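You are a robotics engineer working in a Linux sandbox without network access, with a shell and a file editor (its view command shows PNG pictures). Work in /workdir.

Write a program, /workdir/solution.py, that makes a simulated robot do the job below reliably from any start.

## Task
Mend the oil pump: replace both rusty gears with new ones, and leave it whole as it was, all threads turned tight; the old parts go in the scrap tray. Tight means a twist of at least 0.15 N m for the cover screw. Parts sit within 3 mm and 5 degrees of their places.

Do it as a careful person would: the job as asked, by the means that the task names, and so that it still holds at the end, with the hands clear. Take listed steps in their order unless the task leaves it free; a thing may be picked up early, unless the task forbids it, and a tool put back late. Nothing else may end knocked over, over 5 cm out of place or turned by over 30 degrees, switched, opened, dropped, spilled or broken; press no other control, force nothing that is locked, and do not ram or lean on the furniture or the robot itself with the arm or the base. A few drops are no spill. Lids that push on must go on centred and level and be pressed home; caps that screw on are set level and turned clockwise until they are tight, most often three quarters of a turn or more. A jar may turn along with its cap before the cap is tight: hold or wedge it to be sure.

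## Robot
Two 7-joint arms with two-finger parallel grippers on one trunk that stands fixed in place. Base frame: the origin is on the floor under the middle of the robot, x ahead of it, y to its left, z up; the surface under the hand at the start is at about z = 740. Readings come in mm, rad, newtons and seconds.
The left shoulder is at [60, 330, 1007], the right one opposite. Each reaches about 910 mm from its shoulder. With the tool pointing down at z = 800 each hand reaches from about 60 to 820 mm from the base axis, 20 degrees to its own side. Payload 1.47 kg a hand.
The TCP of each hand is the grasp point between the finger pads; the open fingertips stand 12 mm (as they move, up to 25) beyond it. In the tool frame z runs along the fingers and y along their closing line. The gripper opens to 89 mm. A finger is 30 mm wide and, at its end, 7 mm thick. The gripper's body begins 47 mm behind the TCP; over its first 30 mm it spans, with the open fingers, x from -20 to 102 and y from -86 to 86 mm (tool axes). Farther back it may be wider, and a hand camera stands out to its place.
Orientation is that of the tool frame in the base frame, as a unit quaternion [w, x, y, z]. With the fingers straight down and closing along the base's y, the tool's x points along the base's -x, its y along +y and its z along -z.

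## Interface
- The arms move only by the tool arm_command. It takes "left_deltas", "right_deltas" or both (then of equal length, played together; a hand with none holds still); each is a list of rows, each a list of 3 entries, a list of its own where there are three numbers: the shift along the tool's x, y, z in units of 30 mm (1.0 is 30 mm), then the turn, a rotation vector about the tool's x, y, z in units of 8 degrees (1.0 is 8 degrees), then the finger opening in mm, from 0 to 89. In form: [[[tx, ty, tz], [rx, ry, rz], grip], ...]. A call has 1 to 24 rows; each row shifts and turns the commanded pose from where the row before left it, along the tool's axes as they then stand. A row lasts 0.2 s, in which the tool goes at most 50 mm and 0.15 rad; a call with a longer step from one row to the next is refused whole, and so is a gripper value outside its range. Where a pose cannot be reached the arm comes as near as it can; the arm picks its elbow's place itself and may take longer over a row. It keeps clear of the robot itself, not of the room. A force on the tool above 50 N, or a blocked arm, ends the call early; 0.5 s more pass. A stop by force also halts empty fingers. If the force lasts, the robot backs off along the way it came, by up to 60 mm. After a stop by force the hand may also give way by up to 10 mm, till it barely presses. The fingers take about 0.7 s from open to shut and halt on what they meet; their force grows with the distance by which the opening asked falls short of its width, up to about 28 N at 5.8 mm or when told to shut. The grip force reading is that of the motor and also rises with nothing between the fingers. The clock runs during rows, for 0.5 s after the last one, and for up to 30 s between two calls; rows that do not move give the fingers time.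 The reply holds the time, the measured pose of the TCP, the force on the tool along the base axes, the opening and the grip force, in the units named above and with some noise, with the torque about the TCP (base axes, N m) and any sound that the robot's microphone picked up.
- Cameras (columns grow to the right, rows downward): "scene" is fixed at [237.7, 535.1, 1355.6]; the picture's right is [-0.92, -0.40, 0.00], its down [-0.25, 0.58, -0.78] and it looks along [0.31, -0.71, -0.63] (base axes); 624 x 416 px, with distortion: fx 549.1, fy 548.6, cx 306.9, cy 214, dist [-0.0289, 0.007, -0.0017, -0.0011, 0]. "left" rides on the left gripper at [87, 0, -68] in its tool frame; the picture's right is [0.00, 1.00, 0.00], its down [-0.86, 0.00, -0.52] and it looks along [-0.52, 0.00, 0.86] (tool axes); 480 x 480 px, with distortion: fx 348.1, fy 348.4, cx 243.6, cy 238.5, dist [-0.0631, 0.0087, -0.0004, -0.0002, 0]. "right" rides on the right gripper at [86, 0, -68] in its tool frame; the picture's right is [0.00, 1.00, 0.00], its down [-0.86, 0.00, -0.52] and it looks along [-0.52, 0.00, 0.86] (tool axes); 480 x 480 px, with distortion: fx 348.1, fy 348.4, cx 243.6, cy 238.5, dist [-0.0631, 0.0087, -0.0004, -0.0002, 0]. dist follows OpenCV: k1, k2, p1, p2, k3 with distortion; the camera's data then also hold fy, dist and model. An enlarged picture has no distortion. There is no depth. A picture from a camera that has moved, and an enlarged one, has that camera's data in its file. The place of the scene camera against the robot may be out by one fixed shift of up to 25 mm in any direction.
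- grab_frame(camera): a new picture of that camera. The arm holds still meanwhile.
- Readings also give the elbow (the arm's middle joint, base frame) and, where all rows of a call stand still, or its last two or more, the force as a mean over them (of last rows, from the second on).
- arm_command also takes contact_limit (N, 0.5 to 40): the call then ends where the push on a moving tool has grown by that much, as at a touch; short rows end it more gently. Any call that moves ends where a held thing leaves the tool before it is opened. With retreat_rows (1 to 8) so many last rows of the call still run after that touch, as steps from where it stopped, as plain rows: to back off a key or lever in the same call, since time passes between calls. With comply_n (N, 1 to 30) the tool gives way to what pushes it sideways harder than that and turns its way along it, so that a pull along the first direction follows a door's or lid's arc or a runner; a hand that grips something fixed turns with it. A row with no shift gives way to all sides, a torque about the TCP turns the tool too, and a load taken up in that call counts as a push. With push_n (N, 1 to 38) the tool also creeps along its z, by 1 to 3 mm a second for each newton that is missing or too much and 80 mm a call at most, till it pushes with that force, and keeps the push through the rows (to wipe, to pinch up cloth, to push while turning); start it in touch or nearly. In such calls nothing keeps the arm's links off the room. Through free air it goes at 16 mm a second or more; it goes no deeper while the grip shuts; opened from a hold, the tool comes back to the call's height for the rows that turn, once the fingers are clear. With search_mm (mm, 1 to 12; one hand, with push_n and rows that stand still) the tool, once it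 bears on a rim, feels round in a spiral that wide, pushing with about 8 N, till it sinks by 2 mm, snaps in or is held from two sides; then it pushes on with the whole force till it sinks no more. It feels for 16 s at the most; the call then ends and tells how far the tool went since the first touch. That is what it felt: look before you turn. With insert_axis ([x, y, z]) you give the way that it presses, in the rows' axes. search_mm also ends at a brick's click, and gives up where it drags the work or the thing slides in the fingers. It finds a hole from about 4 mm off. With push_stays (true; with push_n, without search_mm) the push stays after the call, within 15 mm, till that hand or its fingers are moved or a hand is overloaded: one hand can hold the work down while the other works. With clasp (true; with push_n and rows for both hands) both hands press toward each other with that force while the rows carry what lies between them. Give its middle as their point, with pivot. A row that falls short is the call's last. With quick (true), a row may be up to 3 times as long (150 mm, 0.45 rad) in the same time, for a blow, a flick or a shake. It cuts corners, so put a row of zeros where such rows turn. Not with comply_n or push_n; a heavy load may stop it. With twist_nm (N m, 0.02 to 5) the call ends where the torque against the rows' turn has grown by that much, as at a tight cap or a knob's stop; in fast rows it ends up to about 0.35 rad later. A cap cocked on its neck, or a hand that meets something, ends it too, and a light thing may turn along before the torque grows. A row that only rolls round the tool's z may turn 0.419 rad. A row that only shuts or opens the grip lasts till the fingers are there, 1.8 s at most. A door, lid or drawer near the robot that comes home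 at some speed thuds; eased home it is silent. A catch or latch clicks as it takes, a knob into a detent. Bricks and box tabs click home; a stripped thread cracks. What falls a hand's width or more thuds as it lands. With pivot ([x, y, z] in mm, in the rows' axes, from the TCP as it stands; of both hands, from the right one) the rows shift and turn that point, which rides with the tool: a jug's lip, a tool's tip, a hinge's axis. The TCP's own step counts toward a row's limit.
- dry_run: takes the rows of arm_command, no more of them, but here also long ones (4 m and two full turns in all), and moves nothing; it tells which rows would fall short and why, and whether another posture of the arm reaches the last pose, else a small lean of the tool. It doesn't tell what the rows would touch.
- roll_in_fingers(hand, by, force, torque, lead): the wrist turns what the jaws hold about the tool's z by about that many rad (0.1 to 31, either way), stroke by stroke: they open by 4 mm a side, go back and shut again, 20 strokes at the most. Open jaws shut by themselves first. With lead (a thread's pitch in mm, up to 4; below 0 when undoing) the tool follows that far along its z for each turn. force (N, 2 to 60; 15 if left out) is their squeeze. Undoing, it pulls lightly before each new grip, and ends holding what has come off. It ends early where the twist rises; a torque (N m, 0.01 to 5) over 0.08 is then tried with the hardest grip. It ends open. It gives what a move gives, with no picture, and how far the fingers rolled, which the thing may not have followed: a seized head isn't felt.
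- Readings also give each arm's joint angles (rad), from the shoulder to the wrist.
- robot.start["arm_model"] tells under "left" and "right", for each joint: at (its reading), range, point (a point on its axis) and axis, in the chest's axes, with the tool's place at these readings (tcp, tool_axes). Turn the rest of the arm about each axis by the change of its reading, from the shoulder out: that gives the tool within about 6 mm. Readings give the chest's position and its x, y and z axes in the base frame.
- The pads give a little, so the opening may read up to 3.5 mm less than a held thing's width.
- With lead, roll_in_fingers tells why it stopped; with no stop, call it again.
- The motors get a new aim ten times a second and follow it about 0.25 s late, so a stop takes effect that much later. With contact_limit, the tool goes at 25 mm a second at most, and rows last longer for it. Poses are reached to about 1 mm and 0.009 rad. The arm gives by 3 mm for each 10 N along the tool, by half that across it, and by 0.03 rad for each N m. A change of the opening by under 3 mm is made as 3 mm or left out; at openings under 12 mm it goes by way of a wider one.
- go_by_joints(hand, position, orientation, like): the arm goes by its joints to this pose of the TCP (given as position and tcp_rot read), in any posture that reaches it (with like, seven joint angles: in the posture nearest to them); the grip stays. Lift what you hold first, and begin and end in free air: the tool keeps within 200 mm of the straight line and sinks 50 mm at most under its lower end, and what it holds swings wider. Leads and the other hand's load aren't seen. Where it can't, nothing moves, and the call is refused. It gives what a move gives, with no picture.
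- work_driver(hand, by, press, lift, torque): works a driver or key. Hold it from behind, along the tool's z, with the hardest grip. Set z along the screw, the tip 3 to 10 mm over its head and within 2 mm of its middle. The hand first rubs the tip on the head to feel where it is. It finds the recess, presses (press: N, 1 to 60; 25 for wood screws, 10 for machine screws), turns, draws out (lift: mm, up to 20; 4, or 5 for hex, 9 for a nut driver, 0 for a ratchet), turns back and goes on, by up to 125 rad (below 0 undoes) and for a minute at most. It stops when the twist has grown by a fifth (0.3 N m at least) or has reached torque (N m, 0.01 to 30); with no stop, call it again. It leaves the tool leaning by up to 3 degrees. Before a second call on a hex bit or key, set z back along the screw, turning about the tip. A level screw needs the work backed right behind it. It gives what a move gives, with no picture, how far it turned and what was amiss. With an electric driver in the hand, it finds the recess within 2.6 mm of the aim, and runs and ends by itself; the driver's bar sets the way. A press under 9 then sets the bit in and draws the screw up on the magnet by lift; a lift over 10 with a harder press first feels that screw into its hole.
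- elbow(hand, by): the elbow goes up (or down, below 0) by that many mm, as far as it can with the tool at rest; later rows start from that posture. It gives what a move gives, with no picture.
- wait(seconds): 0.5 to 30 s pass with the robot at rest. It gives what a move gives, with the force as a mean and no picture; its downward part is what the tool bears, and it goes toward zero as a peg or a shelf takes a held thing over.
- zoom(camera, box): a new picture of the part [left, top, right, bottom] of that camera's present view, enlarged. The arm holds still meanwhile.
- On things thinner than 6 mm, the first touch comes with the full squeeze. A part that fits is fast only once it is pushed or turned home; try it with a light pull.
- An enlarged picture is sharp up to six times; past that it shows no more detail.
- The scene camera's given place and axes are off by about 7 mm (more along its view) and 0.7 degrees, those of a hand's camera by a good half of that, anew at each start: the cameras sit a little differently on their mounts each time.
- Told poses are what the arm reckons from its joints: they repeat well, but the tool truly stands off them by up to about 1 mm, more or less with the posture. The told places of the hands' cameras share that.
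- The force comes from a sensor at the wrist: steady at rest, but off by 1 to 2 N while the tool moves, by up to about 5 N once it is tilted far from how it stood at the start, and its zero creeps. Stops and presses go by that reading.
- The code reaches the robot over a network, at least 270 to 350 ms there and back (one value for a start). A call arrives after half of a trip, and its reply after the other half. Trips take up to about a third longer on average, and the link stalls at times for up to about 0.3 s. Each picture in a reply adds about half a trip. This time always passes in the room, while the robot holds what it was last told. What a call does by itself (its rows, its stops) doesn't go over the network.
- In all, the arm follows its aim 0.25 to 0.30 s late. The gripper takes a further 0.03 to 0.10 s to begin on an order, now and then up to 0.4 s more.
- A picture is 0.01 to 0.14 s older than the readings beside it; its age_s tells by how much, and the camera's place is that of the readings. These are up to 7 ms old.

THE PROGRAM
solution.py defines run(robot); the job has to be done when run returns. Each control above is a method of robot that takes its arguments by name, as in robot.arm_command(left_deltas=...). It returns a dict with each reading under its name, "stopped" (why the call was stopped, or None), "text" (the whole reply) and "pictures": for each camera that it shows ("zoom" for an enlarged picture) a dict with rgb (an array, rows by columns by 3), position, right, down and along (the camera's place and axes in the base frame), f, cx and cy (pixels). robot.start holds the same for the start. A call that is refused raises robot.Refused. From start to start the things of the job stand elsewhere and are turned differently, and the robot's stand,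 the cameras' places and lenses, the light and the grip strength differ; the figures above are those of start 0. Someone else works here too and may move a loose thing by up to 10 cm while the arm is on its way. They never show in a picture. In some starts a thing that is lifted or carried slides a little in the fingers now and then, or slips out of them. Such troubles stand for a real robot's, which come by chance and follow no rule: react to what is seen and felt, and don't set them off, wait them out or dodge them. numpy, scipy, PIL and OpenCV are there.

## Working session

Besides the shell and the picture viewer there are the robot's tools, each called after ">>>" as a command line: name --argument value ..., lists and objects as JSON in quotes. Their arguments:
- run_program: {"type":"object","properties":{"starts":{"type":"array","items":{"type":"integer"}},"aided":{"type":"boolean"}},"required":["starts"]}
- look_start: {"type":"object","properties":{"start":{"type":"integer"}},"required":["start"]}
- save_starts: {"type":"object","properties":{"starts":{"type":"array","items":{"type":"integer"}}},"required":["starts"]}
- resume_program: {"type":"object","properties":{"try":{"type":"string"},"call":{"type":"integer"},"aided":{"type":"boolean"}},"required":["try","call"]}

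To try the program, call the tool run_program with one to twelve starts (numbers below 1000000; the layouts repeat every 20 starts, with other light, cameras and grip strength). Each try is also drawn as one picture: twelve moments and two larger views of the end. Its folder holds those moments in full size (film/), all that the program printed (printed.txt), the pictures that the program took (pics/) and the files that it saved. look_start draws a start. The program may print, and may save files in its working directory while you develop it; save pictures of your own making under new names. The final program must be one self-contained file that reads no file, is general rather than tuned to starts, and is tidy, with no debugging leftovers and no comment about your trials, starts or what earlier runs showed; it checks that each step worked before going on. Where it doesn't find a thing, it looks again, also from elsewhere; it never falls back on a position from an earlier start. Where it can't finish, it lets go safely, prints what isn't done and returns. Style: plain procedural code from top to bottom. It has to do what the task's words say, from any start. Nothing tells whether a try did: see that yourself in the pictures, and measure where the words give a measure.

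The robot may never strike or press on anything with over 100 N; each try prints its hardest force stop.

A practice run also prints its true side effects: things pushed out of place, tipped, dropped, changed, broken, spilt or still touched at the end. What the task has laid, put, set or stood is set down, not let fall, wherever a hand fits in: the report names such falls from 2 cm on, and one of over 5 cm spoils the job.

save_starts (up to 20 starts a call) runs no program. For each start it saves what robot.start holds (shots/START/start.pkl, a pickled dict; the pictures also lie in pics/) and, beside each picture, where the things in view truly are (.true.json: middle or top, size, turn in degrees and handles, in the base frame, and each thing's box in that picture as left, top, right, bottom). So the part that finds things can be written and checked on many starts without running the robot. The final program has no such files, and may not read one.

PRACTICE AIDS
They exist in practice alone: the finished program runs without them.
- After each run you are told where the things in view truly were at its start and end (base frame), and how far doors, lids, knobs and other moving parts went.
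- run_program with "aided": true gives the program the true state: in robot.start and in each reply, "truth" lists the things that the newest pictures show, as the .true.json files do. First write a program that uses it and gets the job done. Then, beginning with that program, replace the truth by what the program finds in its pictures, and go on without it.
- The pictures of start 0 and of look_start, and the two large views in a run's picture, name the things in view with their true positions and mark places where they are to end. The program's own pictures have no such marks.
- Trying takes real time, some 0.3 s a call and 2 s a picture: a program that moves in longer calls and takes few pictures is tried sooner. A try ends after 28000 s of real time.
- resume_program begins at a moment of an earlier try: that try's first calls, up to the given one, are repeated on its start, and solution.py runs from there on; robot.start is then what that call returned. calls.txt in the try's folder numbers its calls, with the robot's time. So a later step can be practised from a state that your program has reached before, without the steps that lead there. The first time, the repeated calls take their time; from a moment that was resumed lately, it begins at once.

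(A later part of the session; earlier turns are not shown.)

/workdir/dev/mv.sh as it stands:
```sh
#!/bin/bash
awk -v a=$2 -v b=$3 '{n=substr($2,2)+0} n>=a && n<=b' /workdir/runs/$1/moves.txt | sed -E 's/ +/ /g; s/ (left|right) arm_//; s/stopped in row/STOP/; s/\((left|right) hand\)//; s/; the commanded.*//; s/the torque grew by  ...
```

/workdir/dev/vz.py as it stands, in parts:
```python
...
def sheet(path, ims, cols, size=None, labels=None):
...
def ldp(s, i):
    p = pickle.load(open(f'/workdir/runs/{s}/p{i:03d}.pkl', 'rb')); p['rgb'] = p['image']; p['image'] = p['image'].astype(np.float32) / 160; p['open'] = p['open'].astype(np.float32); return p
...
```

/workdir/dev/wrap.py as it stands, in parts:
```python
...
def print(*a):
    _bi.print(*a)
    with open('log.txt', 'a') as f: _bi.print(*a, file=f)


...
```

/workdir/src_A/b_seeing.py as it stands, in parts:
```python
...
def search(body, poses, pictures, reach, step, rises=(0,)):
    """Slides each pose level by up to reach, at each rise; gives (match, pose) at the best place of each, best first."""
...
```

```bash
cd /workdir && grep -v "truth" runs/050_start159/log.txt | awk '/== step 24/{f=1} f' | grep -v "next_bite True" | cut -c1-200 | head -80; echo; grep -v truth runs/050_start156/log.txt | grep -B8 -A8 "does not go in" | cut -c1-200
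```

```text
 492.7 #212 == step 24 take_key () real 980
 499.3 #216    measure_loose key KEY pic [45] share 0.94 [457.5, -204.0, 745.7] yaw -82.2 tilt 0.0 n   0.1s
 506.7 #219    take key by right opening 40 w 15.6 lean 0 hold [ 0.2  0.  69.7]
 506.7 #219 == step 25 tighten_screw (-1,) real 995
 517.6 #225    measure_hold  KEY pic [46, 47] share 0.78 [600.5, 26.4, 854.6] yaw 152.5 tilt 0.3 n [0.87, 0.14, -1.33, -0.16, -0.22, 0.71]  1.5s
 517.6 #225    measure_pump  PUMP_COVERED pic [46] share 0.66 [600.4, -19.8, 740.4] yaw -90.4 tilt 0.0 n   0.2s
 517.6 #225    match_head share 0.88 [600.6, 24.5, 833.3] yaw -0.0 tilt 0.0
 517.6 #225    sight_screw  HEAD pic [47] share 0.88 [600.6, 24.5, 833.3] yaw -0.0 tilt 0.0 n   22.4s
 517.6 #225    sight_screw rise 6.4 roll 276 hold [ 0.9  0.3 68.4]
 575.6 #254    press_home key calls 29 off [-0.2 -1.  31.6] tip [-0.2 -1.3 31.6] lean 0.0 F [-0.5  0.1 -0.4]
Setback: the key does not go in.
 578.6 #258    measure_hold  KEY pic [48, 49] share 0.76 [599.1, 25.5, 856.4] yaw 152.5 tilt 1.4 n [0.09, 0.02, 0.3, -0.08, 1.25, -0.05]  0.9s
 578.6 #258    measure_pump  PUMP_COVERED pic [48] share 0.65 [600.3, -19.7, 740.6] yaw -90.4 tilt 0.0 n   0.1s
 578.6 #258    match_head share 0.87 [600.6, 24.6, 833.6] yaw 0.0 tilt 0.0
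 578.6 #258    sight_screw  HEAD pic [49] share 0.87 [600.6, 24.6, 833.6] yaw 0.0 tilt 0.0 n   8.0s
 578.6 #258    sight_screw rise 6.5 roll 274 hold [ 2.1  0.4 68.6]
 589.9 #262    press_home key calls 4 off [-0.3  0.5  1.7] tip [-0.2  1.   1.7] lean 0.0 F [-0.1  2.7  0.5]
 600.0 #264    next_bite False [601.6  22.4 902.2] F [-1.6  0.2  8.1] T 0.00
 605.3 #269    measure_hold  KEY pic [50, 51] share 0.76 [602.2, 24.2, 856.4] yaw 152.5 tilt 0.5 n [-0.12, -0.07, -0.17, 0.21, -0.75, 0.05]  0.6s
 605.3 #269    measure_pump  PUMP_COVERED pic [50] share 0.65 [600.4, -19.9, 740.5] yaw -90.4 tilt 0.0 n   0.0s
 605.3 #269    match_head share 0.89 [600.6, 24.5, 832.6] yaw -0.0 tilt 0.0
 605.3 #269    sight_screw  HEAD pic [51] share 0.89 [600.6, 24.5, 832.6] yaw -0.0 tilt 0.0 n   8.2s
 605.3 #269    sight_screw rise 5.5 roll 279 hold [ 1.3  0.1 68.5]
 662.1 #298    press_home key calls 29 off [-0.2 -1.4 31.1] tip [-0.1 -1.4 31.1] lean 0.0 F [-0.3  0.4 -0.5]
Setback: the key does not go in.
 665.1 #302    measure_hold  KEY pic [52, 53] share 0.76 [600.4, 25.3, 856.3] yaw 152.4 tilt 1.7 n [0.11, 0.09, 0.26, -0.23, 1.27, -0.05]  0.9s
 665.1 #302    measure_pump  PUMP_COVERED pic [52] share 0.65 [600.2, -19.9, 740.5] yaw -90.4 tilt 0.0 n   0.2s
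 665.1 #302    match_head share 0.88 [600.5, 24.5, 832.6] yaw -0.0 tilt 0.0
 665.1 #302    sight_screw  HEAD pic [53] share 0.88 [600.5, 24.5, 832.6] yaw -0.0 tilt 0.0 n   7.3s
 665.1 #302    sight_screw rise 5.5 roll 280 hold [ 2.6  0.4 68.7]
 671.9 #304    press_home key calls 2 off [-0.1  0.7  1.4] tip [-0.2  0.8  1.4] lean 0.0 F [-0.9  0.5  1. ]
 692.4 #308    next_bite False [603.1  22.6 900.3] F [-1.3 -0.4  7.2] T -0.01
 703.8 #313    measure_hold  KEY pic [54] share 0.79 [457.0, -201.7, 795.8] yaw -82.6 tilt 1.0 n [-0.62, -0.09, 0.24, 0.2, -1.07, -0.07]  0.4s
 703.8 #313    measure_loose key block KEY_BLOCK pic [54] share 0.80 [457.4, -203.7, 739.4] yaw -82.3 tilt 0.0 n   0.1s
 710.9 #315    press_home key calls 2 off [ 0.4 -0.1  0.3] tip [ 0.7 -0.2  0.3] lean 0.7 F [-0.4 -0.1  0.1]
 715.7 #319    measure_loose key KEY pic [55] share 0.93 [458.0, -203.6, 745.7] yaw -82.6 tilt 0.0 n   0.1s
 723.0 #322    take key by right opening 40 w 15.6 lean 0 hold [-0.6  0.  69.5]
 733.0 #327    measure_hold  KEY pic [56, 57] share 0.78 [600.2, 25.6, 855.9] yaw 152.7 tilt 0.7 n [1.0, 0.08, -0.69, -0.42, -0.25, 0.74]  0.8s
 733.0 #327    measure_pump  PUMP_COVERED pic [56] share 0.65 [600.4, -19.9, 740.5] yaw -90.4 tilt 0.0 n   0.2s
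 733.0 #327    match_head share 0.90 [600.6, 24.5, 831.2] yaw 0.0 tilt 0.0
 733.0 #327    sight_screw  HEAD pic [57] share 0.90 [600.6, 24.5, 831.2] yaw 0.0 tilt 0.0 n   56.6s
 733.0 #327    sight_screw rise 4.1 roll 284 hold [ 0.1  0.5 68.8]
 740.1 #329    press_home key calls 2 off [-0.   1.2  1.6] tip [-0.   1.2  1.6] lean 0.0 F [-0.4  0.4  0.3]
 803.1 #342    STOP stopped in row 3 (right hand): the torque grew by the amount asked; the commanded pose is now the measured one
 806.5 #345    snug True T 0.34 roll 248 w 15.6
 807.6 #346    unwind from 0.34 roll 248.3 w 15.6 to 0.00 roll 256.8 calls 1
 813.5 #351    measure_hold  KEY pic [58, 59] share 0.78 [600.6, 24.6, 856.6] yaw 152.8 tilt 0.4 n [0.2, -0.1, -0.28, 0.32, 0.12, -0.06]  0.6s
 813.5 #351    measure_pump  PUMP_COVERED pic [58] share 0.66 [600.4, -20.0, 740.5] yaw -90.4 tilt 0.0 n   0.1s
 813.5 #351    match_head share 0.92 [600.7, 24.5, 826.0] yaw 0.0 tilt 0.0
 813.5 #351    sight_screw  HEAD pic [59] share 0.92 [600.7, 24.5, 826.0] yaw 0.0 tilt 0.0 n   12.3s
 813.5 #351    sight_screw rise -1.0 roll 316 hold [ 0.4  0.1 68.6]
 813.5 #351 == step 26 tighten_screw (1,) real 1491
 819.0 #355    measure_hold  KEY pic [60, 61] share 0.81 [600.9, -63.5, 856.4] yaw 145.8 tilt 0.4 n [0.49, 0.0, -0.57, 0.03, -0.08, -0.03]  0.3s
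 819.0 #355    measure_pump  PUMP_COVERED pic [60] share 0.71 [600.9, -20.0, 740.4] yaw -90.4 tilt 0.0 n   0.0s
 819.0 #355    match_head share 0.90 [600.5, -64.6, 833.7] yaw 0.0 tilt 0.0
 819.0 #355    sight_screw  HEAD pic [61] share 0.90 [600.5, -64.6, 833.7] yaw 0.0 tilt 0.0 n   10.4s
 819.0 #355    sight_screw rise 6.7 roll 283 hold [ 0.9  0.1 68. ]
 878.0 #384    press_home key calls 29 off [-0.  -1.2 32.2] tip [ 0.  -1.7 32.2] lean 0.0 F [-0.4  0.5 -0.5]
Setback: the key does not go in.
 880.9 #388    measure_hold  KEY pic [62, 63] share 0.80 [600.1, -64.1, 855.8] yaw 145.7 tilt 0.4 n [0.01, 0.08, 0.22, -0.23, 0.7, 0.06]  0.3s
 880.9 #388    measure_pump  PUMP_COVERED pic [62] share 0.72 [600.7, -19.9, 740.4] yaw -90.4 tilt 0.0 n   0.0s
 880.9 #388    match_head share 0.91 [600.3, -64.5, 833.7] yaw -0.0 tilt 0.0
 880.9 #388    sight_screw  HEAD pic [63] share 0.91 [600.3, -64.5, 833.7] yaw -0.0 tilt 0.0 n   8.6s
 880.9 #388    sight_screw rise 6.7 roll 281 hold [ 1.5  0.3 68.2]
 888.5 #390    press_home key calls 2 off [0.3 0.8 1.7] tip [0.  1.2 1.7] lean 0.0 F [-0.5  1.1  0. ]
 909.1 #394    next_bite False [602.1 -65.  901.3] F [-1.6  0.4  7.8] T 0.02
 914.3 #399    measure_hold  KEY pic [64, 65] share 0.78 [600.6, -64.6, 856.0] yaw 145.4 tilt 0.4 n [-0.12, -0.04, 0.01, 0.1, -0.17, 0.02]  0.4s
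 914.3 #399    measure_pump  PUMP_COVERED pic [64] share 0.71 [600.7, -19.9, 740.2] yaw -90.4 tilt 0.0 n   0.1s
 914.3 #399    match_head share 0.92 [600.3, -64.6, 831.8] yaw -0.0 tilt 0.0
 914.3 #399    sight_screw  HEAD pic [65] share 0.92 [600.3, -64.6, 831.8] yaw -0.0 tilt 0.0 n   11.5s
 914.3 #399    sight_screw rise 5.0 roll 287 hold [ 1.3  0.2 68.1]
 971.0 #428    press_home key calls 29 off [ 0.3 -1.4 36.1] tip [ 0.3 -1.4 36.1] lean 0.0 F [-0.4  0.4 -1. ]
Setback: the key does not go in.
 973.8 #432    measure_hold  KEY pic [66, 67] share 0.80 [599.6, -64.9, 856.5] yaw 145.5 tilt 1.0 n [0.46, -0.18, -0.44, 0.61, 0.95, -0.04]  0.3s
 973.8 #432    measure_pump  PUMP_COVERED pic [66] share 0.71 [601.1, -20.0, 740.4] yaw -90.4 tilt 0.0 n   0.0s
 973.8 #432    match_head share 0.91 [600.7, -64.6, 832.1] yaw 0.0 tilt 0.0
 973.8 #432    sight_screw  HEAD pic [67] share 0.91 [600.7, -64.6, 832.1] yaw 0.0 tilt 0.0 n   5.5s
 973.8 #432    sight_screw rise 5.1 roll 292 hold [ 2.6 -0.5 67.6]
1023.9 #458    press_home key calls 26 off [ 0.5 -0.8  1.8] tip [ 0.5 -0.8  1.8] lean 0.0 F [-0.2  1.   0. ]
1034.2 #460    next_bite False [604.4 -67.1 899.8] F [-2.3 -0.3  8.6] T 0.00

 201.7 #100    press_home key calls 4 off [ 0.4 -0.3  0.6] tip [ 1.2 -1.   0.6] lean 0.0 F [ 0.8 -0.7  0.5]
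 209.9 #102    next_bite False [499.8 -22.7 906.3] F [-1.9 -1.3  9.2] T 0.01
 214.7 #107    measure_hold  KEY pic [24, 25] share 0.76 [500.3, -26.3, 856.3] yaw 109.7 tilt 1.7 n [0.43, -0.01, -0.34, -0.01, 0.26, 0.06]  0.3s
 214.7 #107    measure_pump  PUMP_COVERED pic [24] share 0.73 [499.9, -70.0, 740.0] yaw -90.2 tilt 0.0 n   0.0s
 214.7 #107    match_head share 0.92 [500.0, -25.5, 829.9] yaw 0.0 tilt 0.0
 214.7 #107    sight_screw  HEAD pic [25] share 0.92 [500.0, -25.5, 829.9] yaw 0.0 tilt 0.0 n   9.9s
 214.7 #107    sight_screw rise 3.4 roll 69 hold [ 3.  -0.1 76.2]
 268.5 #136    press_home key calls 29 off [ 0.  -0.9 35.5] tip [ 0.3 -0.9 35.5] lean 0.0 F [ 0.   0.  -0.7]
Setback: the key does not go in.
 276.8 #140    measure_hold  KEY pic [26] share 0.78 [310.7, -151.0, 794.9] yaw -76.5 tilt 0.9 n [-1.09, 0.05, 0.61, -0.15, -0.9, -0.02]  0.1s
 276.8 #140    measure_loose key block KEY_BLOCK pic [26] share 0.82 [310.6, -149.3, 739.4] yaw -76.6 tilt 0.0 n   0.0s
 283.4 #142    press_home key calls 2 off [0.  0.3 0.5] tip [0.2 0.3 0.5] lean 0.6 F [0.2 0.  0.1]
 288.2 #146    measure_loose key KEY pic [27] share 0.83 [311.3, -149.8, 745.6] yaw -76.6 tilt 0.0 n   0.0s
 295.4 #149    take key by right opening 40 w 15.6 lean 0 hold [ 0.7  0.  69.3]
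 302.5 #153    measure_hold  KEY pic [28, 29] share 0.83 [499.6, -26.4, 857.0] yaw 109.5 tilt 0.1 n [-0.32, 0.24, -0.14, -0.1, 0.23, 0.08]  0.3s
 302.5 #153    measure_pump  PUMP_COVERED pic [28] share 0.75 [500.1, -70.2, 740.0] yaw -90.2 tilt 0.0 n   0.0s
 302.5 #153    match_head share 0.91 [500.2, -25.8, 829.9] yaw -0.0 tilt 0.0
```

```bash
cd /workdir && cat > dev/t_cov.py <<'E'
import sys; sys.path.insert(0,'/workdir/dev')
from vz import *
ims=[]; lab=[]
for run, ids in (('050_start155',(36,37)),('050_start158',(49,50)),('050_start164',(43,44)),('050_start164',(56,57)),('050_start164',(58,59)),('050_start158',(40,41))):
    for i in ids:
        p = ldp(run, i); ims.append(p['rgb']); lab.append(run[-3:]+' %d'%i)
    print(run, [(t['name'], t['centre'], t['yaw'], t['tilt']) for t in p['truth'] if 'centre' in t and ('screw' in t['name'] or 'cover' in t['name'])])
sheet('/workdir/v/a.png', ims, 4, 400, lab)
E
python3 dev/t_cov.py
```

```text
050_start155 [('pump cover', [520.0, 68.0, 757.0], -92.0, 142), ('cover screw', [521.0, 112.0, 758.0], -123.0, 133), ('cover screw', [517.0, 24.0, 759.0], 112.0, 138)]
050_start158 [('pump cover', [424.0, -82.0, 757.0], -86.0, 142), ('cover screw', [420.0, -37.0, 759.0], 97.0, 134), ('cover screw', [425.0, -126.0, 759.0], -111.0, 139)]
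050_start164 [('pump cover', [550.0, 79.0, 817.0], -90.0, 0), ('cover screw', [550.0, 115.0, 829.0], 69.0, 36), ('cover screw', [643.0, 150.0, 745.0], 153.0, 84)]
050_start164 [('pump cover', [550.0, 79.0, 817.0], -89.0, 0), ('cover screw', [537.0, 110.0, 823.0], 138.0, 84), ('cover screw', [550.0, 125.0, 814.0], -92.0, 0)]
050_start164 [('pump cover', [550.0, 79.0, 817.0], -89.0, 0), ('cover screw', [537.0, 110.0, 823.0], 138.0, 84), ('cover screw', [550.0, 125.0, 814.0], -92.0, 0)]
050_start158 [('pump cover', [424.0, -82.0, 757.0], -86.0, 142), ('cover screw', [420.0, -37.0, 759.0], 97.0, 134), ('cover screw', [425.0, -126.0, 759.0], -111.0, 139)]
```

View /workdir/v/a.png

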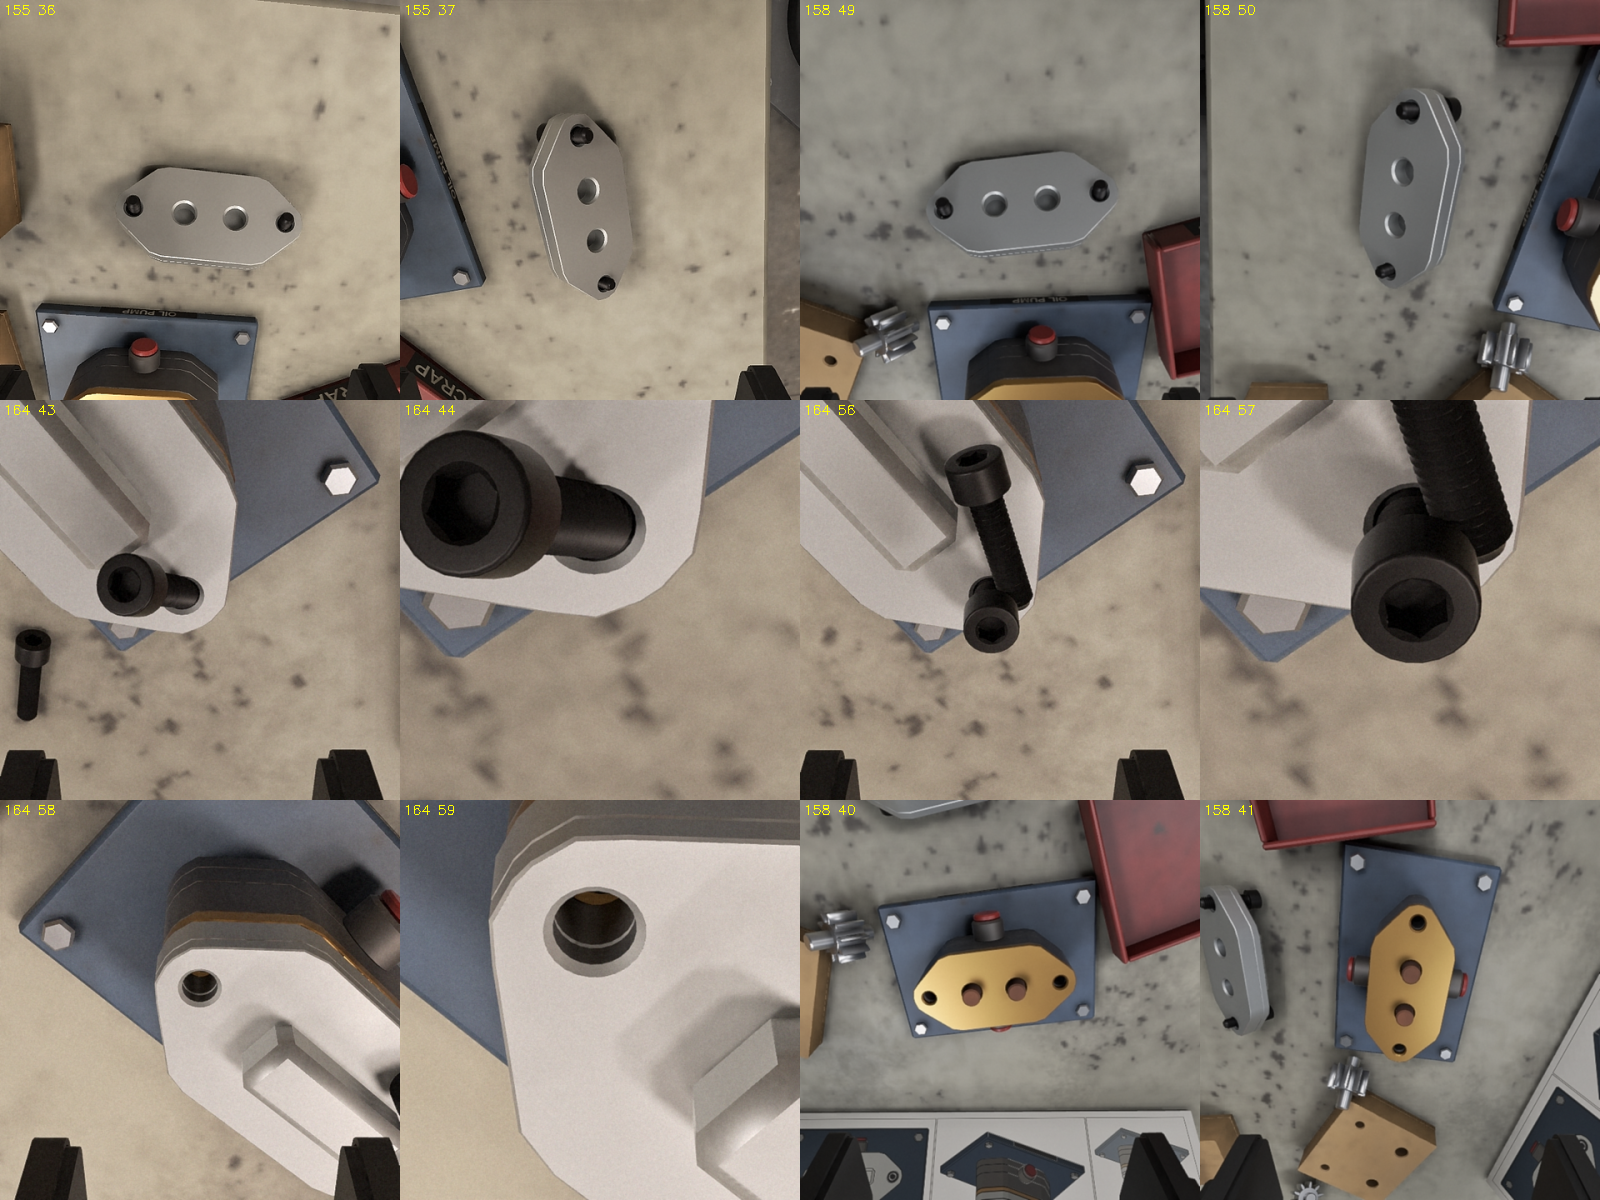

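```bash
cd /workdir && bash dev/mv.sh 050_start159 225 264 | cut -c1-175; cat > dev/t_ph.py <<'E'
import re, glob, numpy as np
for f in sorted(glob.glob('/workdir/runs/04[4-8]*/log.txt') + glob.glob('/workdir/runs/050*/log.txt')):
    L = open(f).read().split('\n'); out = []; last = None; rises = []
    for i, l in enumerate(L):
        m = re.search(r'sight_screw rise ([-\d.]+) roll (\d+) hold \[\s*([-\d.]+)\s+([-\d.]+)\s+([-\d.]+)', l)
        if m:
            last = m
            if float(m[1]) < 1: rises.append(float(m[1]))
        if 'measure_loose key block' in l: last = None
        m = re.search(r'press_home key calls (\d+) off \[\s*([-\d.]+)\s+([-\d.]+)\s+([-\d.]+)', l)
        if m and last: out.append('%s%s' % (m[4] if float(m[4]) < 20 else 'X', '' if m[1] == '2' else '(%s)' % m[1]))
    print(f.split('/')[-2], ' '.join(out), '| rise', rises, '| nb False', sum('next_bite False' in l for l in L), re.findall(r"feel_height (.*)", '\n'.join(L))[:1] and '')
E
python3 dev/t_ph.py
```

```text
 521.1 #226 rows 3 p [599.9,23.4,920.2] roll 276.7 lean 0.0 F [0.0,0.3,0.2] T [-0.05,0.0,0.01] w 15.6 gf 28 j [36,38,-4,72,2,71,-98] bend 70 | | 
 524.6 #227 rows 13 {'cl': 8} p [600.5,25.0,898.7] roll 276.3 lean 0.2 F [-0.4,0.9,0.5] T [-0.06,0.0,0.01] w 15.6 gf 28 j [36,39,-3,73,2,68,-98] bend 67 | STOP 13 : touch
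 527.1 #228 rows 8 p [600.4,25.3,898.6] roll 276.3 lean 0.1 F [-0.3,1.5,2.2] T [-0.01,-0.04,0.0] w 15.6 gf 28 j [35,39,-2,73,1,68,-97] bend 68 | | 
 528.9 #229 rows 5 {'cl': 8} p [600.4,25.4,898.6] roll 276.2 lean 0.3 F [-0.1,1.2,1.3] T [-0.03,-0.03,0.0] w 15.6 gf 28 j [35,39,-2,73,1,68,-97] bend 68 | STOP 5 : touch
 530.0 #230 rows 1 p [600.5,24.7,901.0] roll 276.6 lean 0.3 F [-1.0,3.2,-0.8] T [0.11,0.04,0.0] w 15.6 gf 28 j [35,39,-2,73,2,69,-97] bend 68 | | 
 531.9 #231 rows 6 {'cl': 8} p [600.8,24.4,898.5] roll 276.4 lean 0.4 F [-1.8,2.2,0.3] T [0.11,0.07,0.0] w 15.6 gf 28 j [34,39,-2,74,2,67,-97] bend 67 | STOP 5 : touch
 534.5 #232 rows 8 p [601.1,24.3,898.6] roll 276.7 lean 0.4 F [-3.2,3.3,0.9] T [0.18,0.14,0.0] w 15.6 gf 27 j [34,39,-1,74,1,68,-97] bend 68 | | 
 536.3 #233 rows 5 {'cl': 8} p [601.3,23.7,898.3] roll 276.6 lean 0.7 F [-1.3,2.3,0.5] T [0.12,0.09,-0.01] w 15.6 gf 28 j [33,39,-1,73,1,68,-97] bend 68 | STOP 5 : touch
 537.4 #234 rows 1 p [600.7,24.7,900.9] roll 276.5 lean 0.3 F [-2.0,3.4,-1.3] T [0.14,0.08,-0.01] w 15.6 gf 28 j [34,39,-1,73,0,68,-97] bend 68 | | 
 539.4 #235 rows 5 {'cl': 8} p [601.4,24.0,898.6] roll 276.3 lean 0.3 F [-2.3,2.3,1.0] T [0.06,0.07,0.0] w 15.6 gf 28 j [34,39,-1,74,1,68,-97] bend 67 | STOP 5 : touch
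 541.9 #236 rows 8 p [601.3,24.4,898.7] roll 276.3 lean 0.1 F [-3.8,2.7,2.2] T [0.16,0.18,0.0] w 15.6 gf 27 j [33,39,0,73,0,68,-96] bend 67 | | 
 543.8 #237 rows 5 {'cl': 8} p [601.8,23.9,898.6] roll 276.3 lean 0.1 F [-1.8,2.4,0.2] T [0.09,0.04,0.0] w 15.6 gf 28 j [33,39,0,73,0,68,-96] bend 67 | STOP 5 : touch
 544.9 #238 rows 1 p [600.9,23.6,900.7] roll 276.3 lean 0.4 F [-0.6,3.0,-1.6] T [0.16,-0.01,-0.01] w 15.6 gf 28 j [33,38,0,74,0,68,-96] bend 67 | | 
 546.9 #239 rows 5 {'cl': 8} p [600.9,24.3,898.5] roll 276.1 lean 0.5 F [-0.6,1.3,0.5] T [-0.01,0.01,0.0] w 15.6 gf 28 j [33,39,0,74,-1,68,-96] bend 67 | STOP 5 : touch
 549.4 #240 rows 8 p [600.9,24.0,898.5] roll 276.6 lean 0.5 F [0.3,2.0,2.4] T [0.03,0.01,0.0] w 15.6 gf 28 j [32,38,1,74,-1,67,-96] bend 67 | | 
 551.2 #241 rows 5 {'cl': 8} p [601.0,24.2,898.5] roll 276.6 lean 0.4 F [0.2,1.6,1.3] T [-0.01,-0.06,0.0] w 15.6 gf 28 j [32,39,1,74,-1,68,-96] bend 67 | STOP 4 : touch
 552.3 #242 rows 1 p [600.9,23.2,902.0] roll 276.0 lean 0.1 F [2.1,1.8,-0.9] T [0.05,-0.16,-0.01] w 15.6 gf 28 j [32,38,1,73,-1,68,-96] bend 68 | | 
 554.5 #243 rows 6 {'cl': 8} p [600.2,23.1,898.5] roll 276.2 lean 0.6 F [2.2,0.9,0.3] T [0.01,-0.16,0.01] w 15.6 gf 28 j [32,38,1,75,-1,67,-96] bend 66 | STOP 6 : touch
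 557.2 #244 rows 8 p [600.5,23.3,898.5] roll 276.7 lean 0.1 F [2.9,1.3,0.4] T [-0.01,-0.2,0.0] w 15.6 gf 28 j [32,39,3,74,-2,68,-96] bend 68 | | 
 559.0 #245 rows 5 {'cl': 8} p [600.3,23.4,898.5] roll 276.6 lean 0.3 F [2.4,0.9,0.4] T [-0.01,-0.23,0.0] w 15.6 gf 28 j [32,38,3,74,-2,67,-96] bend 67 | STOP 5 : touch
 560.1 #246 rows 1 p [600.2,22.3,901.8] roll 276.4 lean 0.3 F [3.5,1.4,-0.3] T [0.05,-0.24,0.0] w 15.6 gf 28 j [31,38,3,74,-1,68,-96] bend 67 | | 
 562.3 #247 rows 6 {'cl': 8} p [600.3,23.1,898.7] roll 276.4 lean 0.3 F [0.8,0.3,1.5] T [-0.01,-0.11,0.0] w 15.6 gf 28 j [31,38,3,74,-2,67,-96] bend 67 | STOP 6 : touch
 564.7 #248 rows 8 p [600.3,23.2,898.7] roll 276.6 lean 0.3 F [3.0,2.1,1.1] T [0.04,-0.24,0.0] w 15.6 gf 28 j [31,38,3,74,-3,67,-95] bend 67 | | 
 566.6 #249 rows 5 {'cl': 8} p [600.3,23.0,898.7] roll 276.7 lean 0.4 F [3.7,2.4,0.5] T [0.11,-0.21,0.01] w 15.6 gf 28 j [31,38,4,75,-2,67,-95] bend 67 | STOP 5 : touch
 567.7 #250 rows 1 p [600.5,22.0,902.9] roll 276.8 lean 0.7 F [1.0,1.1,1.1] T [0.0,-0.12,0.0] w 15.6 gf 27 j [30,39,4,72,-2,69,-96] bend 69 | | 
 569.8 #251 rows 6 {'cl': 8} p [600.7,23.6,898.4] roll 276.1 lean 0.1 F [0.8,2.0,0.5] T [0.09,-0.11,0.0] w 15.6 gf 27 j [31,39,4,74,-3,68,-95] bend 67 | STOP 6 : touch
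 572.2 #252 rows 8 p [600.8,23.4,898.4] roll 276.3 lean 0.0 F [1.4,3.4,1.2] T [0.13,-0.16,-0.01] w 15.6 gf 28 j [30,39,5,74,-3,68,-95] bend 67 | | 
 574.0 #253 rows 4 {'cl': 8} p [600.8,23.2,898.4] roll 276.3 lean 0.2 F [0.2,2.3,1.0] T [0.14,-0.06,-0.01] w 15.6 gf 28 j [30,38,5,74,-3,67,-95] bend 67 | STOP 4 : touch
 575.6 #254 rows 3 p [600.5,22.5,928.0] roll 276.3 lean 0.3 F [-0.5,0.1,-0.4] T [-0.02,-0.07,0.0] w 15.6 gf 28 j [30,38,5,70,-3,72,-95] bend 72 | | 
 577.2 #255 rows 3 p [600.9,24.5,925.2] roll 300.0 lean 0.4 F [-0.3,0.1,0.0] T [-0.02,-0.04,0.01] w 15.6 gf 28 j [27,39,9,70,-6,73,-117] bend 72 | | 
 578.6 #256 right wait rows 0 {'seconds': 0.5} p [601.1,24.5,925.3] roll 299.9 lean 0.3 F [-0.4,0.2,0.0] T [-0.02,-0.05,0.01] w 15.6 gf 28 j [27,39,9,70,-6,73,-117] bend 72 | 
 581.9 #259 rows 4 p [601.4,22.0,921.9] roll 274.3 lean 0.1 F [-0.6,0.4,-0.3] T [-0.06,-0.08,0.0] w 15.6 gf 28 j [30,38,5,71,-3,71,-92] bend 71 | | 
 585.1 #260 rows 14 {'cl': 8} p [601.9,22.3,903.3] roll 274.4 lean 0.3 F [-0.5,0.0,0.8] T [-0.02,-0.05,0.01] w 15.6 gf 28 j [29,38,6,74,-4,68,-92] bend 68 | STOP 12 : touch
 587.6 #261 rows 8 p [600.8,23.1,901.5] roll 274.3 lean 0.2 F [-1.0,2.9,-0.7] T [0.12,-0.02,0.01] w 15.6 gf 28 j [29,38,6,74,-4,68,-92] bend 67 | | 
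 589.9 #262 rows 6 {'cl': 8} p [601.0,23.1,898.7] roll 274.3 lean 0.4 F [-0.1,2.7,0.5] T [0.14,-0.05,0.01] w 15.6 gf 28 j [29,38,6,74,-4,67,-92] bend 67 | STOP 6 : touch
 594.7 #263 rows 20 {'twist_nm': 0.12} p [600.3,24.7,897.8] roll 33.9 lean 0.5 F [-0.7,4.6,-1.3] T [0.28,-0.02,0.02] w 15.6 gf 28 j [56,43,-34,74,24,70,133] bend 67 | | 
 600.0 #264 rows 22 p [601.6,22.4,902.5] roll 274.5 lean 0.6 F [-1.6,0.2,8.1] T [-0.1,0.02,0.01] w 15.6 gf 28 j [28,38,8,74,-5,67,-92] bend 67 | | 
044_start128 0. -0. -0.1 -0.1 0.4 0.6 0.9 0.6 0.8 | rise [0.3, -0.2, -0.6, -0.3] | nb False 5 []
044_start129 0.2 0.5 0.6 0.7 | rise [-0.0, -0.2, -0.9, -0.5] | nb False 0 []
044_start130 -0.1 0.2 0.1 0.3 | rise [0.1, -0.3] | nb False 2 []
044_start131 0.6 0.4 0.1 0.4 0.4 0.4 | rise [-0.0, 0.8, 0.1, -0.6, -0.1] | nb False 2 []
044_start132 0.6 0.4 0.5 0.7 1.2 0.8 0.7 0.6 0.4 0.5 0.4 0.5 0.4 0.4 0.6 0.7 0.6 0.5 0.5 1.(4) 0.9 0.4 -0.3 0.1 -0.1 | rise [-0.3, -0.4, -0.1, 0.6] | nb False 6 []
044_start133 0. 0.2 0.3 0.7 -0.5 -0.4 | rise [0.2, -0.1, -0.3, 0.8] | nb False 2 []
044_start134 0.6 0.4 0.2 -0. 0.6(4) 0.4 0.6 0.8 0.8 1. 1.2 | rise [0.0, 0.8, -0.2, -0.6, -0.6, 0.2, -0.6] | nb False 7 []
044_start135 0.2 0.3 0.9 0.9 | rise [0.0, -0.1, -1.0, -0.6] | nb False 0 []
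044_start136 0.(4) 0. 0.3 0.1 0.3 0.3 0.7 0.4 1.3(6) 1.4 | rise [0.1, 0.9, -0.1, 0.7, -0.3, -0.7] | nb False 6 []
044_start137 0.4 0.3 0.3 0.8(4) 0.3(4) -0.6 | rise [-0.0, -0.5, 0.0] | nb False 2 []
044_start138 0.1 0.2 | rise [-0.1, -0.5] | nb False 0 []
044_start139 -0.5 -0.2 -0.4 0.3 0.1 -0.9 -0.9 | rise [0.4, 0.2, -0.2, -0.4] | nb False 3 []
045_start118  | rise [] | nb False 0 []
045_start138  | rise [] | nb False 0 []
046_start116  | rise [] | nb False 0 []
046_start118  | rise [] | nb False 0 []
046_start121  | rise [] | nb False 0 []
046_start125  | rise [] | nb False 0 []
046_start128  | rise [] | nb False 0 []
046_start130  | rise [] | nb False 0 []
046_start132  | rise [] | nb False 0 []
046_start136  | rise [] | nb False 0 []
046_start137  | rise [] | nb False 0 []
046_start138  | rise [] | nb False 0 []
047_start130 0. -0.1 0.2 0.3 0.4 0.2 0.5 0.2 | rise [0.1, -0.2, -0.2, 0.0] | nb False 4 
047_start132 0.4 0.4 0.4 0.5 0.6 0.3 0.3 0.5 0.4 | rise [0.0, 0.9, -0.2, -0.3, 0.0] | nb False 5 
047_start138 0.2 0.1 -1.1 -0.1 | rise [-0.2, 0.1, 0.8, 0.7] | nb False 0 
047_start140 -0.2 0. -0.1 0.2 -0. X(29) 0.3 0. -0.1 -0. 0.6(4) 0.9(4) 0.7 | rise [0.1, -0.1, 0.4, -0.1] | nb False 8 
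048_start141 0.5 0.4 0.7 0.4 0.4 | rise [0.0, -0.1] | nb False 3 
048_start142 X(29) 0. 0.6 0.3 1.1 1.1 1.1(8) 1.2 | rise [0.2, 0.3, -0.3, -0.6, -0.7] | nb False 1 
048_start143 0.3(4) -0.1 0.2 0.3 0.2 0.8 0.9 0.9(4) 0.8 | rise [0.1, 0.2, -0.9, -0.6] | nb False 5 
048_start144 0.4 0.5 1. 0.8 1.3(4) 0.4 0.1 1. | rise [0.1, -0.2, -0.3, -0.5] | nb False 1 
048_start145 -0.1 0. -0. 0.2 X(29) -3.2 0.3 0.2 0. 0.6 0.8 | rise [0.1, -0.1, 0.1, 0.0] | nb False 6 
048_start146 -0.1 -0.2 0. 0.4 0.5 0.1 -0.1 0.2 -0.2 -0.1 -0.1 -1.3 | rise [0.3, 0.0, 0.6, 0.5] | nb False 6 
048_start147 0.8 0. 0.2 0.5 0.1 | rise [0.1, 0.1, -0.2, -0.4, 0.3] | nb False 0 
048_start148 -0.(4) -0.1 0.5 -0.5 | rise [0.3, 0.1, -0.3, 0.2] | nb False 0 
048_start149 X(29) 0.6 0.3 1. 1. | rise [-0.0, -0.1, 0.1, -0.9, -0.9] | nb False 0 
048_start150 0.3(4) 0.2 -0.4(6) -0.7 | rise [0.2, -0.3, -0.1] | nb False 0 
048_start151 0.2 0.8 0.1(10) -0.4 | rise [0.1, -0.4, 0.4, 0.6] | nb False 0 
048_start153 0. 0.6 0.2 0.3 -0.8 | rise [0.1, -0.5, 0.5] | nb False 1 
050_start154 0.3 0.2 0.6 0.5 | rise [-0.1, -0.2, -0.4, -0.5] | nb False 0 
050_start155 0.3 0.2 0.3 | rise [0.1, -0.1] | nb False 1 
050_start156 0.2 0.2 0.6(4) X(29) -0. 0.6 -0.1 -0. 0. 1.1 1.2(4) 1.5 1.5 0.7 | rise [0.2, 0.9, 0.0, -0.6, -0.5, -0.2] | nb False 9 
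050_start157 0.1 0.1 -0.1 0.2 0.4 -1.5 -1.6 -1.3 | rise [0.2, -0.1, 0.3] | nb False 4 
050_start158 0.1 -0.2 0.2 -0.1 -0.1 | rise [-0.0, 0.3] | nb False 3 
050_start159 0.5 0.7 0.9 1. X(29) 1.7(4) X(29) 1.4 1.6 X(29) 1.7 X(29) 1.8(26) 1.7(10) 1.7(10) X(29) 1.8(10) 1.5 | rise [-0.1, -0.4, -1.0, -0.7] | nb False 9 
050_start160 0.4 0.4 0.7(4) 0. 0.6 | rise [-0.3, -0.7, -0.2, -0.1] | nb False 1 
050_start161 0.2 0.2 0.4 0.6 0.9 1.1 1. 0.8 | rise [0.1, -0.2, -0.9, -0.7] | nb False 4 
050_start162 0.2 1.1 1.(6) 1.2 1. 0.8 0.6 0.9 1. 1. -0.2 -0.3 | rise [0.0, -1.0, 0.6, 0.5, -0.1, 0.9] | nb False 7 
050_start163 0. 0. -0.1 0.3 0.4 0.7 0.8 | rise [0.3, 0.3, -0.8, -0.5] | nb False 1 
050_start164 0.1 0.5 0.2 0.4 0.3 | rise [0.1, -0.1, 0.6] | nb False 3 
050_start165 -0.2 0.2 1.2 -0.5 | rise [0.3, -0.0, -0.7] | nb False 0 
```

```bash
cd /workdir && cat > dev/t_ph2.py <<'E'
import re, glob, numpy as np
np.set_printoptions(precision=1, suppress=True, linewidth=200)
seated, earlier = [], []
for f in sorted(glob.glob('/workdir/runs/04[0-8]*/log.txt') + glob.glob('/workdir/runs/050*/log.txt')):
    try: M = {int(re.search(r'#(\d+)', l)[1]): l for l in open(f.replace('log.txt', 'moves.txt'))}
    except FileNotFoundError: continue
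    last = None
    for l in open(f):
        if 'sight_screw rise' in l: last = l
        if 'measure_loose key block' in l: last = None
        m = re.search(r'#(\d+)\s+press_home key calls (\d+) off \[\s*([-\d.]+)\s+([-\d.]+)\s+([-\d.]+)', l)
        if m and last:
            n, c, off = int(m[1]), int(m[2]), float(m[5])
            z = lambda k: float(re.search(r' p \[[-\d.]+, ?[-\d.]+, ?([-\d.]+)', M[k])[1])
            offs = [round(z(k) - z(n) + off, 1) for k in range(n - c + 1, n + 1) if k in M and 'contact_limit' in M[k]]
            if off < 20: seated.append(off)
            if c > 2: print(f.split('/')[-2], offs, re.search(r'roll (\d+)', last)[1], re.search(r'hold .*', last)[0])
print(len(seated), np.percentile(seated, [0, 1, 5, 25, 50, 75, 95, 99, 100]))
E
python3 dev/t_ph2.py
```

```text
040_start111 [3.6, 0.5] 84 hold [-0.5 -0.  69.6]
040_start114 [4.4, 0.9] 326 hold [-0.1 -0.2 69.1]
040_start115 [4.7, 0.6] 322 hold [ 0.9 -0.3 74.4]
040_start117 [4.1, 0.3] 329 hold [ 0.5  0.  69.8]
041_start125 [3.2, 0.1] 82 hold [ 0.1  0.5 69.3]
041_start125 [5.2, 0.6] 318 hold [ 1.   0.2 68.7]
041_start127 [4.0, 0.8] 275 hold [ 0.1 -0.2 68.9]
041_start127 [4.3, 0.6] 316 hold [ 0.   0.1 69. ]
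044_start132 [4.4, 1.0] 328 hold [ 0.3 -0.1 69.8]
044_start134 [4.2, 0.6] 94 hold [ 0.4  0.3 80.1]
044_start136 [4.7, 0.0] 85 hold [ 0.7  0.  78.5]
044_start136 [6.3, 6.3, 1.3] 272 hold [ 0.7  0.1 75.2]
044_start137 [4.3, 0.8] 322 hold [ 0.5  0.  69.2]
044_start137 [3.8, 0.3] 325 hold [ 0.5 -0.  69.2]
047_start140 [3.1, 2.9, 3.0, 2.9, 2.9, 2.9, 2.7, 2.7, 7.6, 7.6, 7.4, 6.5, 7.6, 7.6] 89 hold [ 0.3  0.2 69.1]
047_start140 [3.2, 0.6] 316 hold [ 1.1 -0.1 72.2]
047_start140 [3.8, 0.9] 319 hold [ 1.1 -0.4 77.1]
048_start142 [7.1, 7.1, 2.0, 2.0, 2.0, 2.0, 6.6, 6.6, 6.8, 6.9, 7.0, 2.3, 2.1, 2.1] 90 hold [-0.1 -0.1 94.5]
048_start142 [6.2, 6.2, 5.3, 1.1] 281 hold [ 0.8 -0.  69.5]
048_start143 [3.9, 0.3] 79 hold [ 2.8 -0.4 88.4]
048_start143 [5.7, 0.9] 272 hold [ 0.4 -0.  73.6]
048_start144 [6.1, 1.3] 100 hold [ 0.1  0.3 69.4]
048_start145 [20.1, 20.1, 19.8, 19.8, 20.1, 20.1, 20.2, 20.2, 20.1, 20.1, 20.0, 20.1, 20.3, 20.3] 307 hold [-1.4 -0.6 73.7]
048_start148 [3.5, 0.0] 81 hold [ 1.3  0.7 89.7]
048_start149 [8.3, 5.4, 5.5, 5.4, 5.3, 5.1, 5.5, 5.5, 5.3, 5.3, 5.5, 5.5, 5.4, 5.4] 84 hold [-1.2  0.  90.4]
048_start150 [1.8, 0.3] 90 hold [ 0.7  0.2 87.2]
048_start150 [4.2, 2.9, -0.4] 322 hold [ 0.7  0.8 89.2]
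048_start151 [5.0, 4.7, 4.9, 4.8, 0.1] 311 hold [ 2.1  1.  87.2]
050_start156 [5.6, 0.6] 79 hold [ 2.4 -0.1 76.6]
050_start156 [5.8, 5.8, 5.7, 5.7, 5.8, 5.8, 5.8, 5.8, 5.7, 5.6, 5.7, 5.7, 5.6, 5.8] 69 hold [ 3.  -0.1 76.2]
050_start156 [4.5, 1.2] 291 hold [ 0.1 -0.4 75.1]
050_start159 [2.3, 2.2, 2.1, 1.9, 2.2, 2.2, 2.1, 2.1, 2.1, 2.1, 2.3, 2.3, 2.0, 2.0] 276 hold [ 0.9  0.3 68.4]
050_start159 [6.3, 1.7] 274 hold [ 2.1  0.4 68.6]
050_start159 [1.9, 1.9, 1.8, 1.8, 1.9, 1.8, 1.8, 1.8, 6.5, 6.5, 6.5, 1.9, 1.8, 1.8] 279 hold [ 1.3  0.1 68.5]
050_start159 [7.0, 6.9, 7.2, 7.1, 5.5, 2.0, 2.2, 2.1, 2.2, 2.2, 2.0, 2.0, 2.1, 2.1] 283 hold [ 0.9  0.1 68. ]
050_start159 [2.3, 2.2, 2.0, 2.1, 2.1, 2.1, 6.9, 2.1, 6.8, 6.9, 6.7, 7.0, 6.8, 6.8] 287 hold [ 1.3  0.2 68.1]
050_start159 [1.9, 1.9, 2.1, 2.0, 1.9, 1.9, 6.7, 6.4, 6.5, 6.4, 6.3, 1.9, 1.8] 292 hold [ 2.6 -0.5 67.6]
050_start159 [1.9, 2.0, 2.0, 1.8, 1.7] 297 hold [ 0.3  0.  67.9]
050_start159 [7.1, 2.0, 1.9, 1.8, 1.7] 300 hold [ 0.3  0.3 67.5]
050_start159 [5.9, 2.4, 2.1, 2.1, 5.7, 2.0, 6.7, 6.5, 6.5, 6.7, 6.7, 6.4, 6.6, 1.9] 302 hold [ 1.9  0.2 67.1]
050_start159 [2.0, 2.0, 6.2, 1.9, 1.8] 303 hold [ 4.6  0.4 66.7]
050_start160 [4.1, 0.7] 94 hold [-0.2  0.3 68.8]
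050_start162 [5.7, 5.7, 1.0] 98 hold [ 2.4  0.3 78.7]
436 [-3.2 -1.5 -0.5  0.1  0.3  0.7  1.1  1.7  1.8]
```

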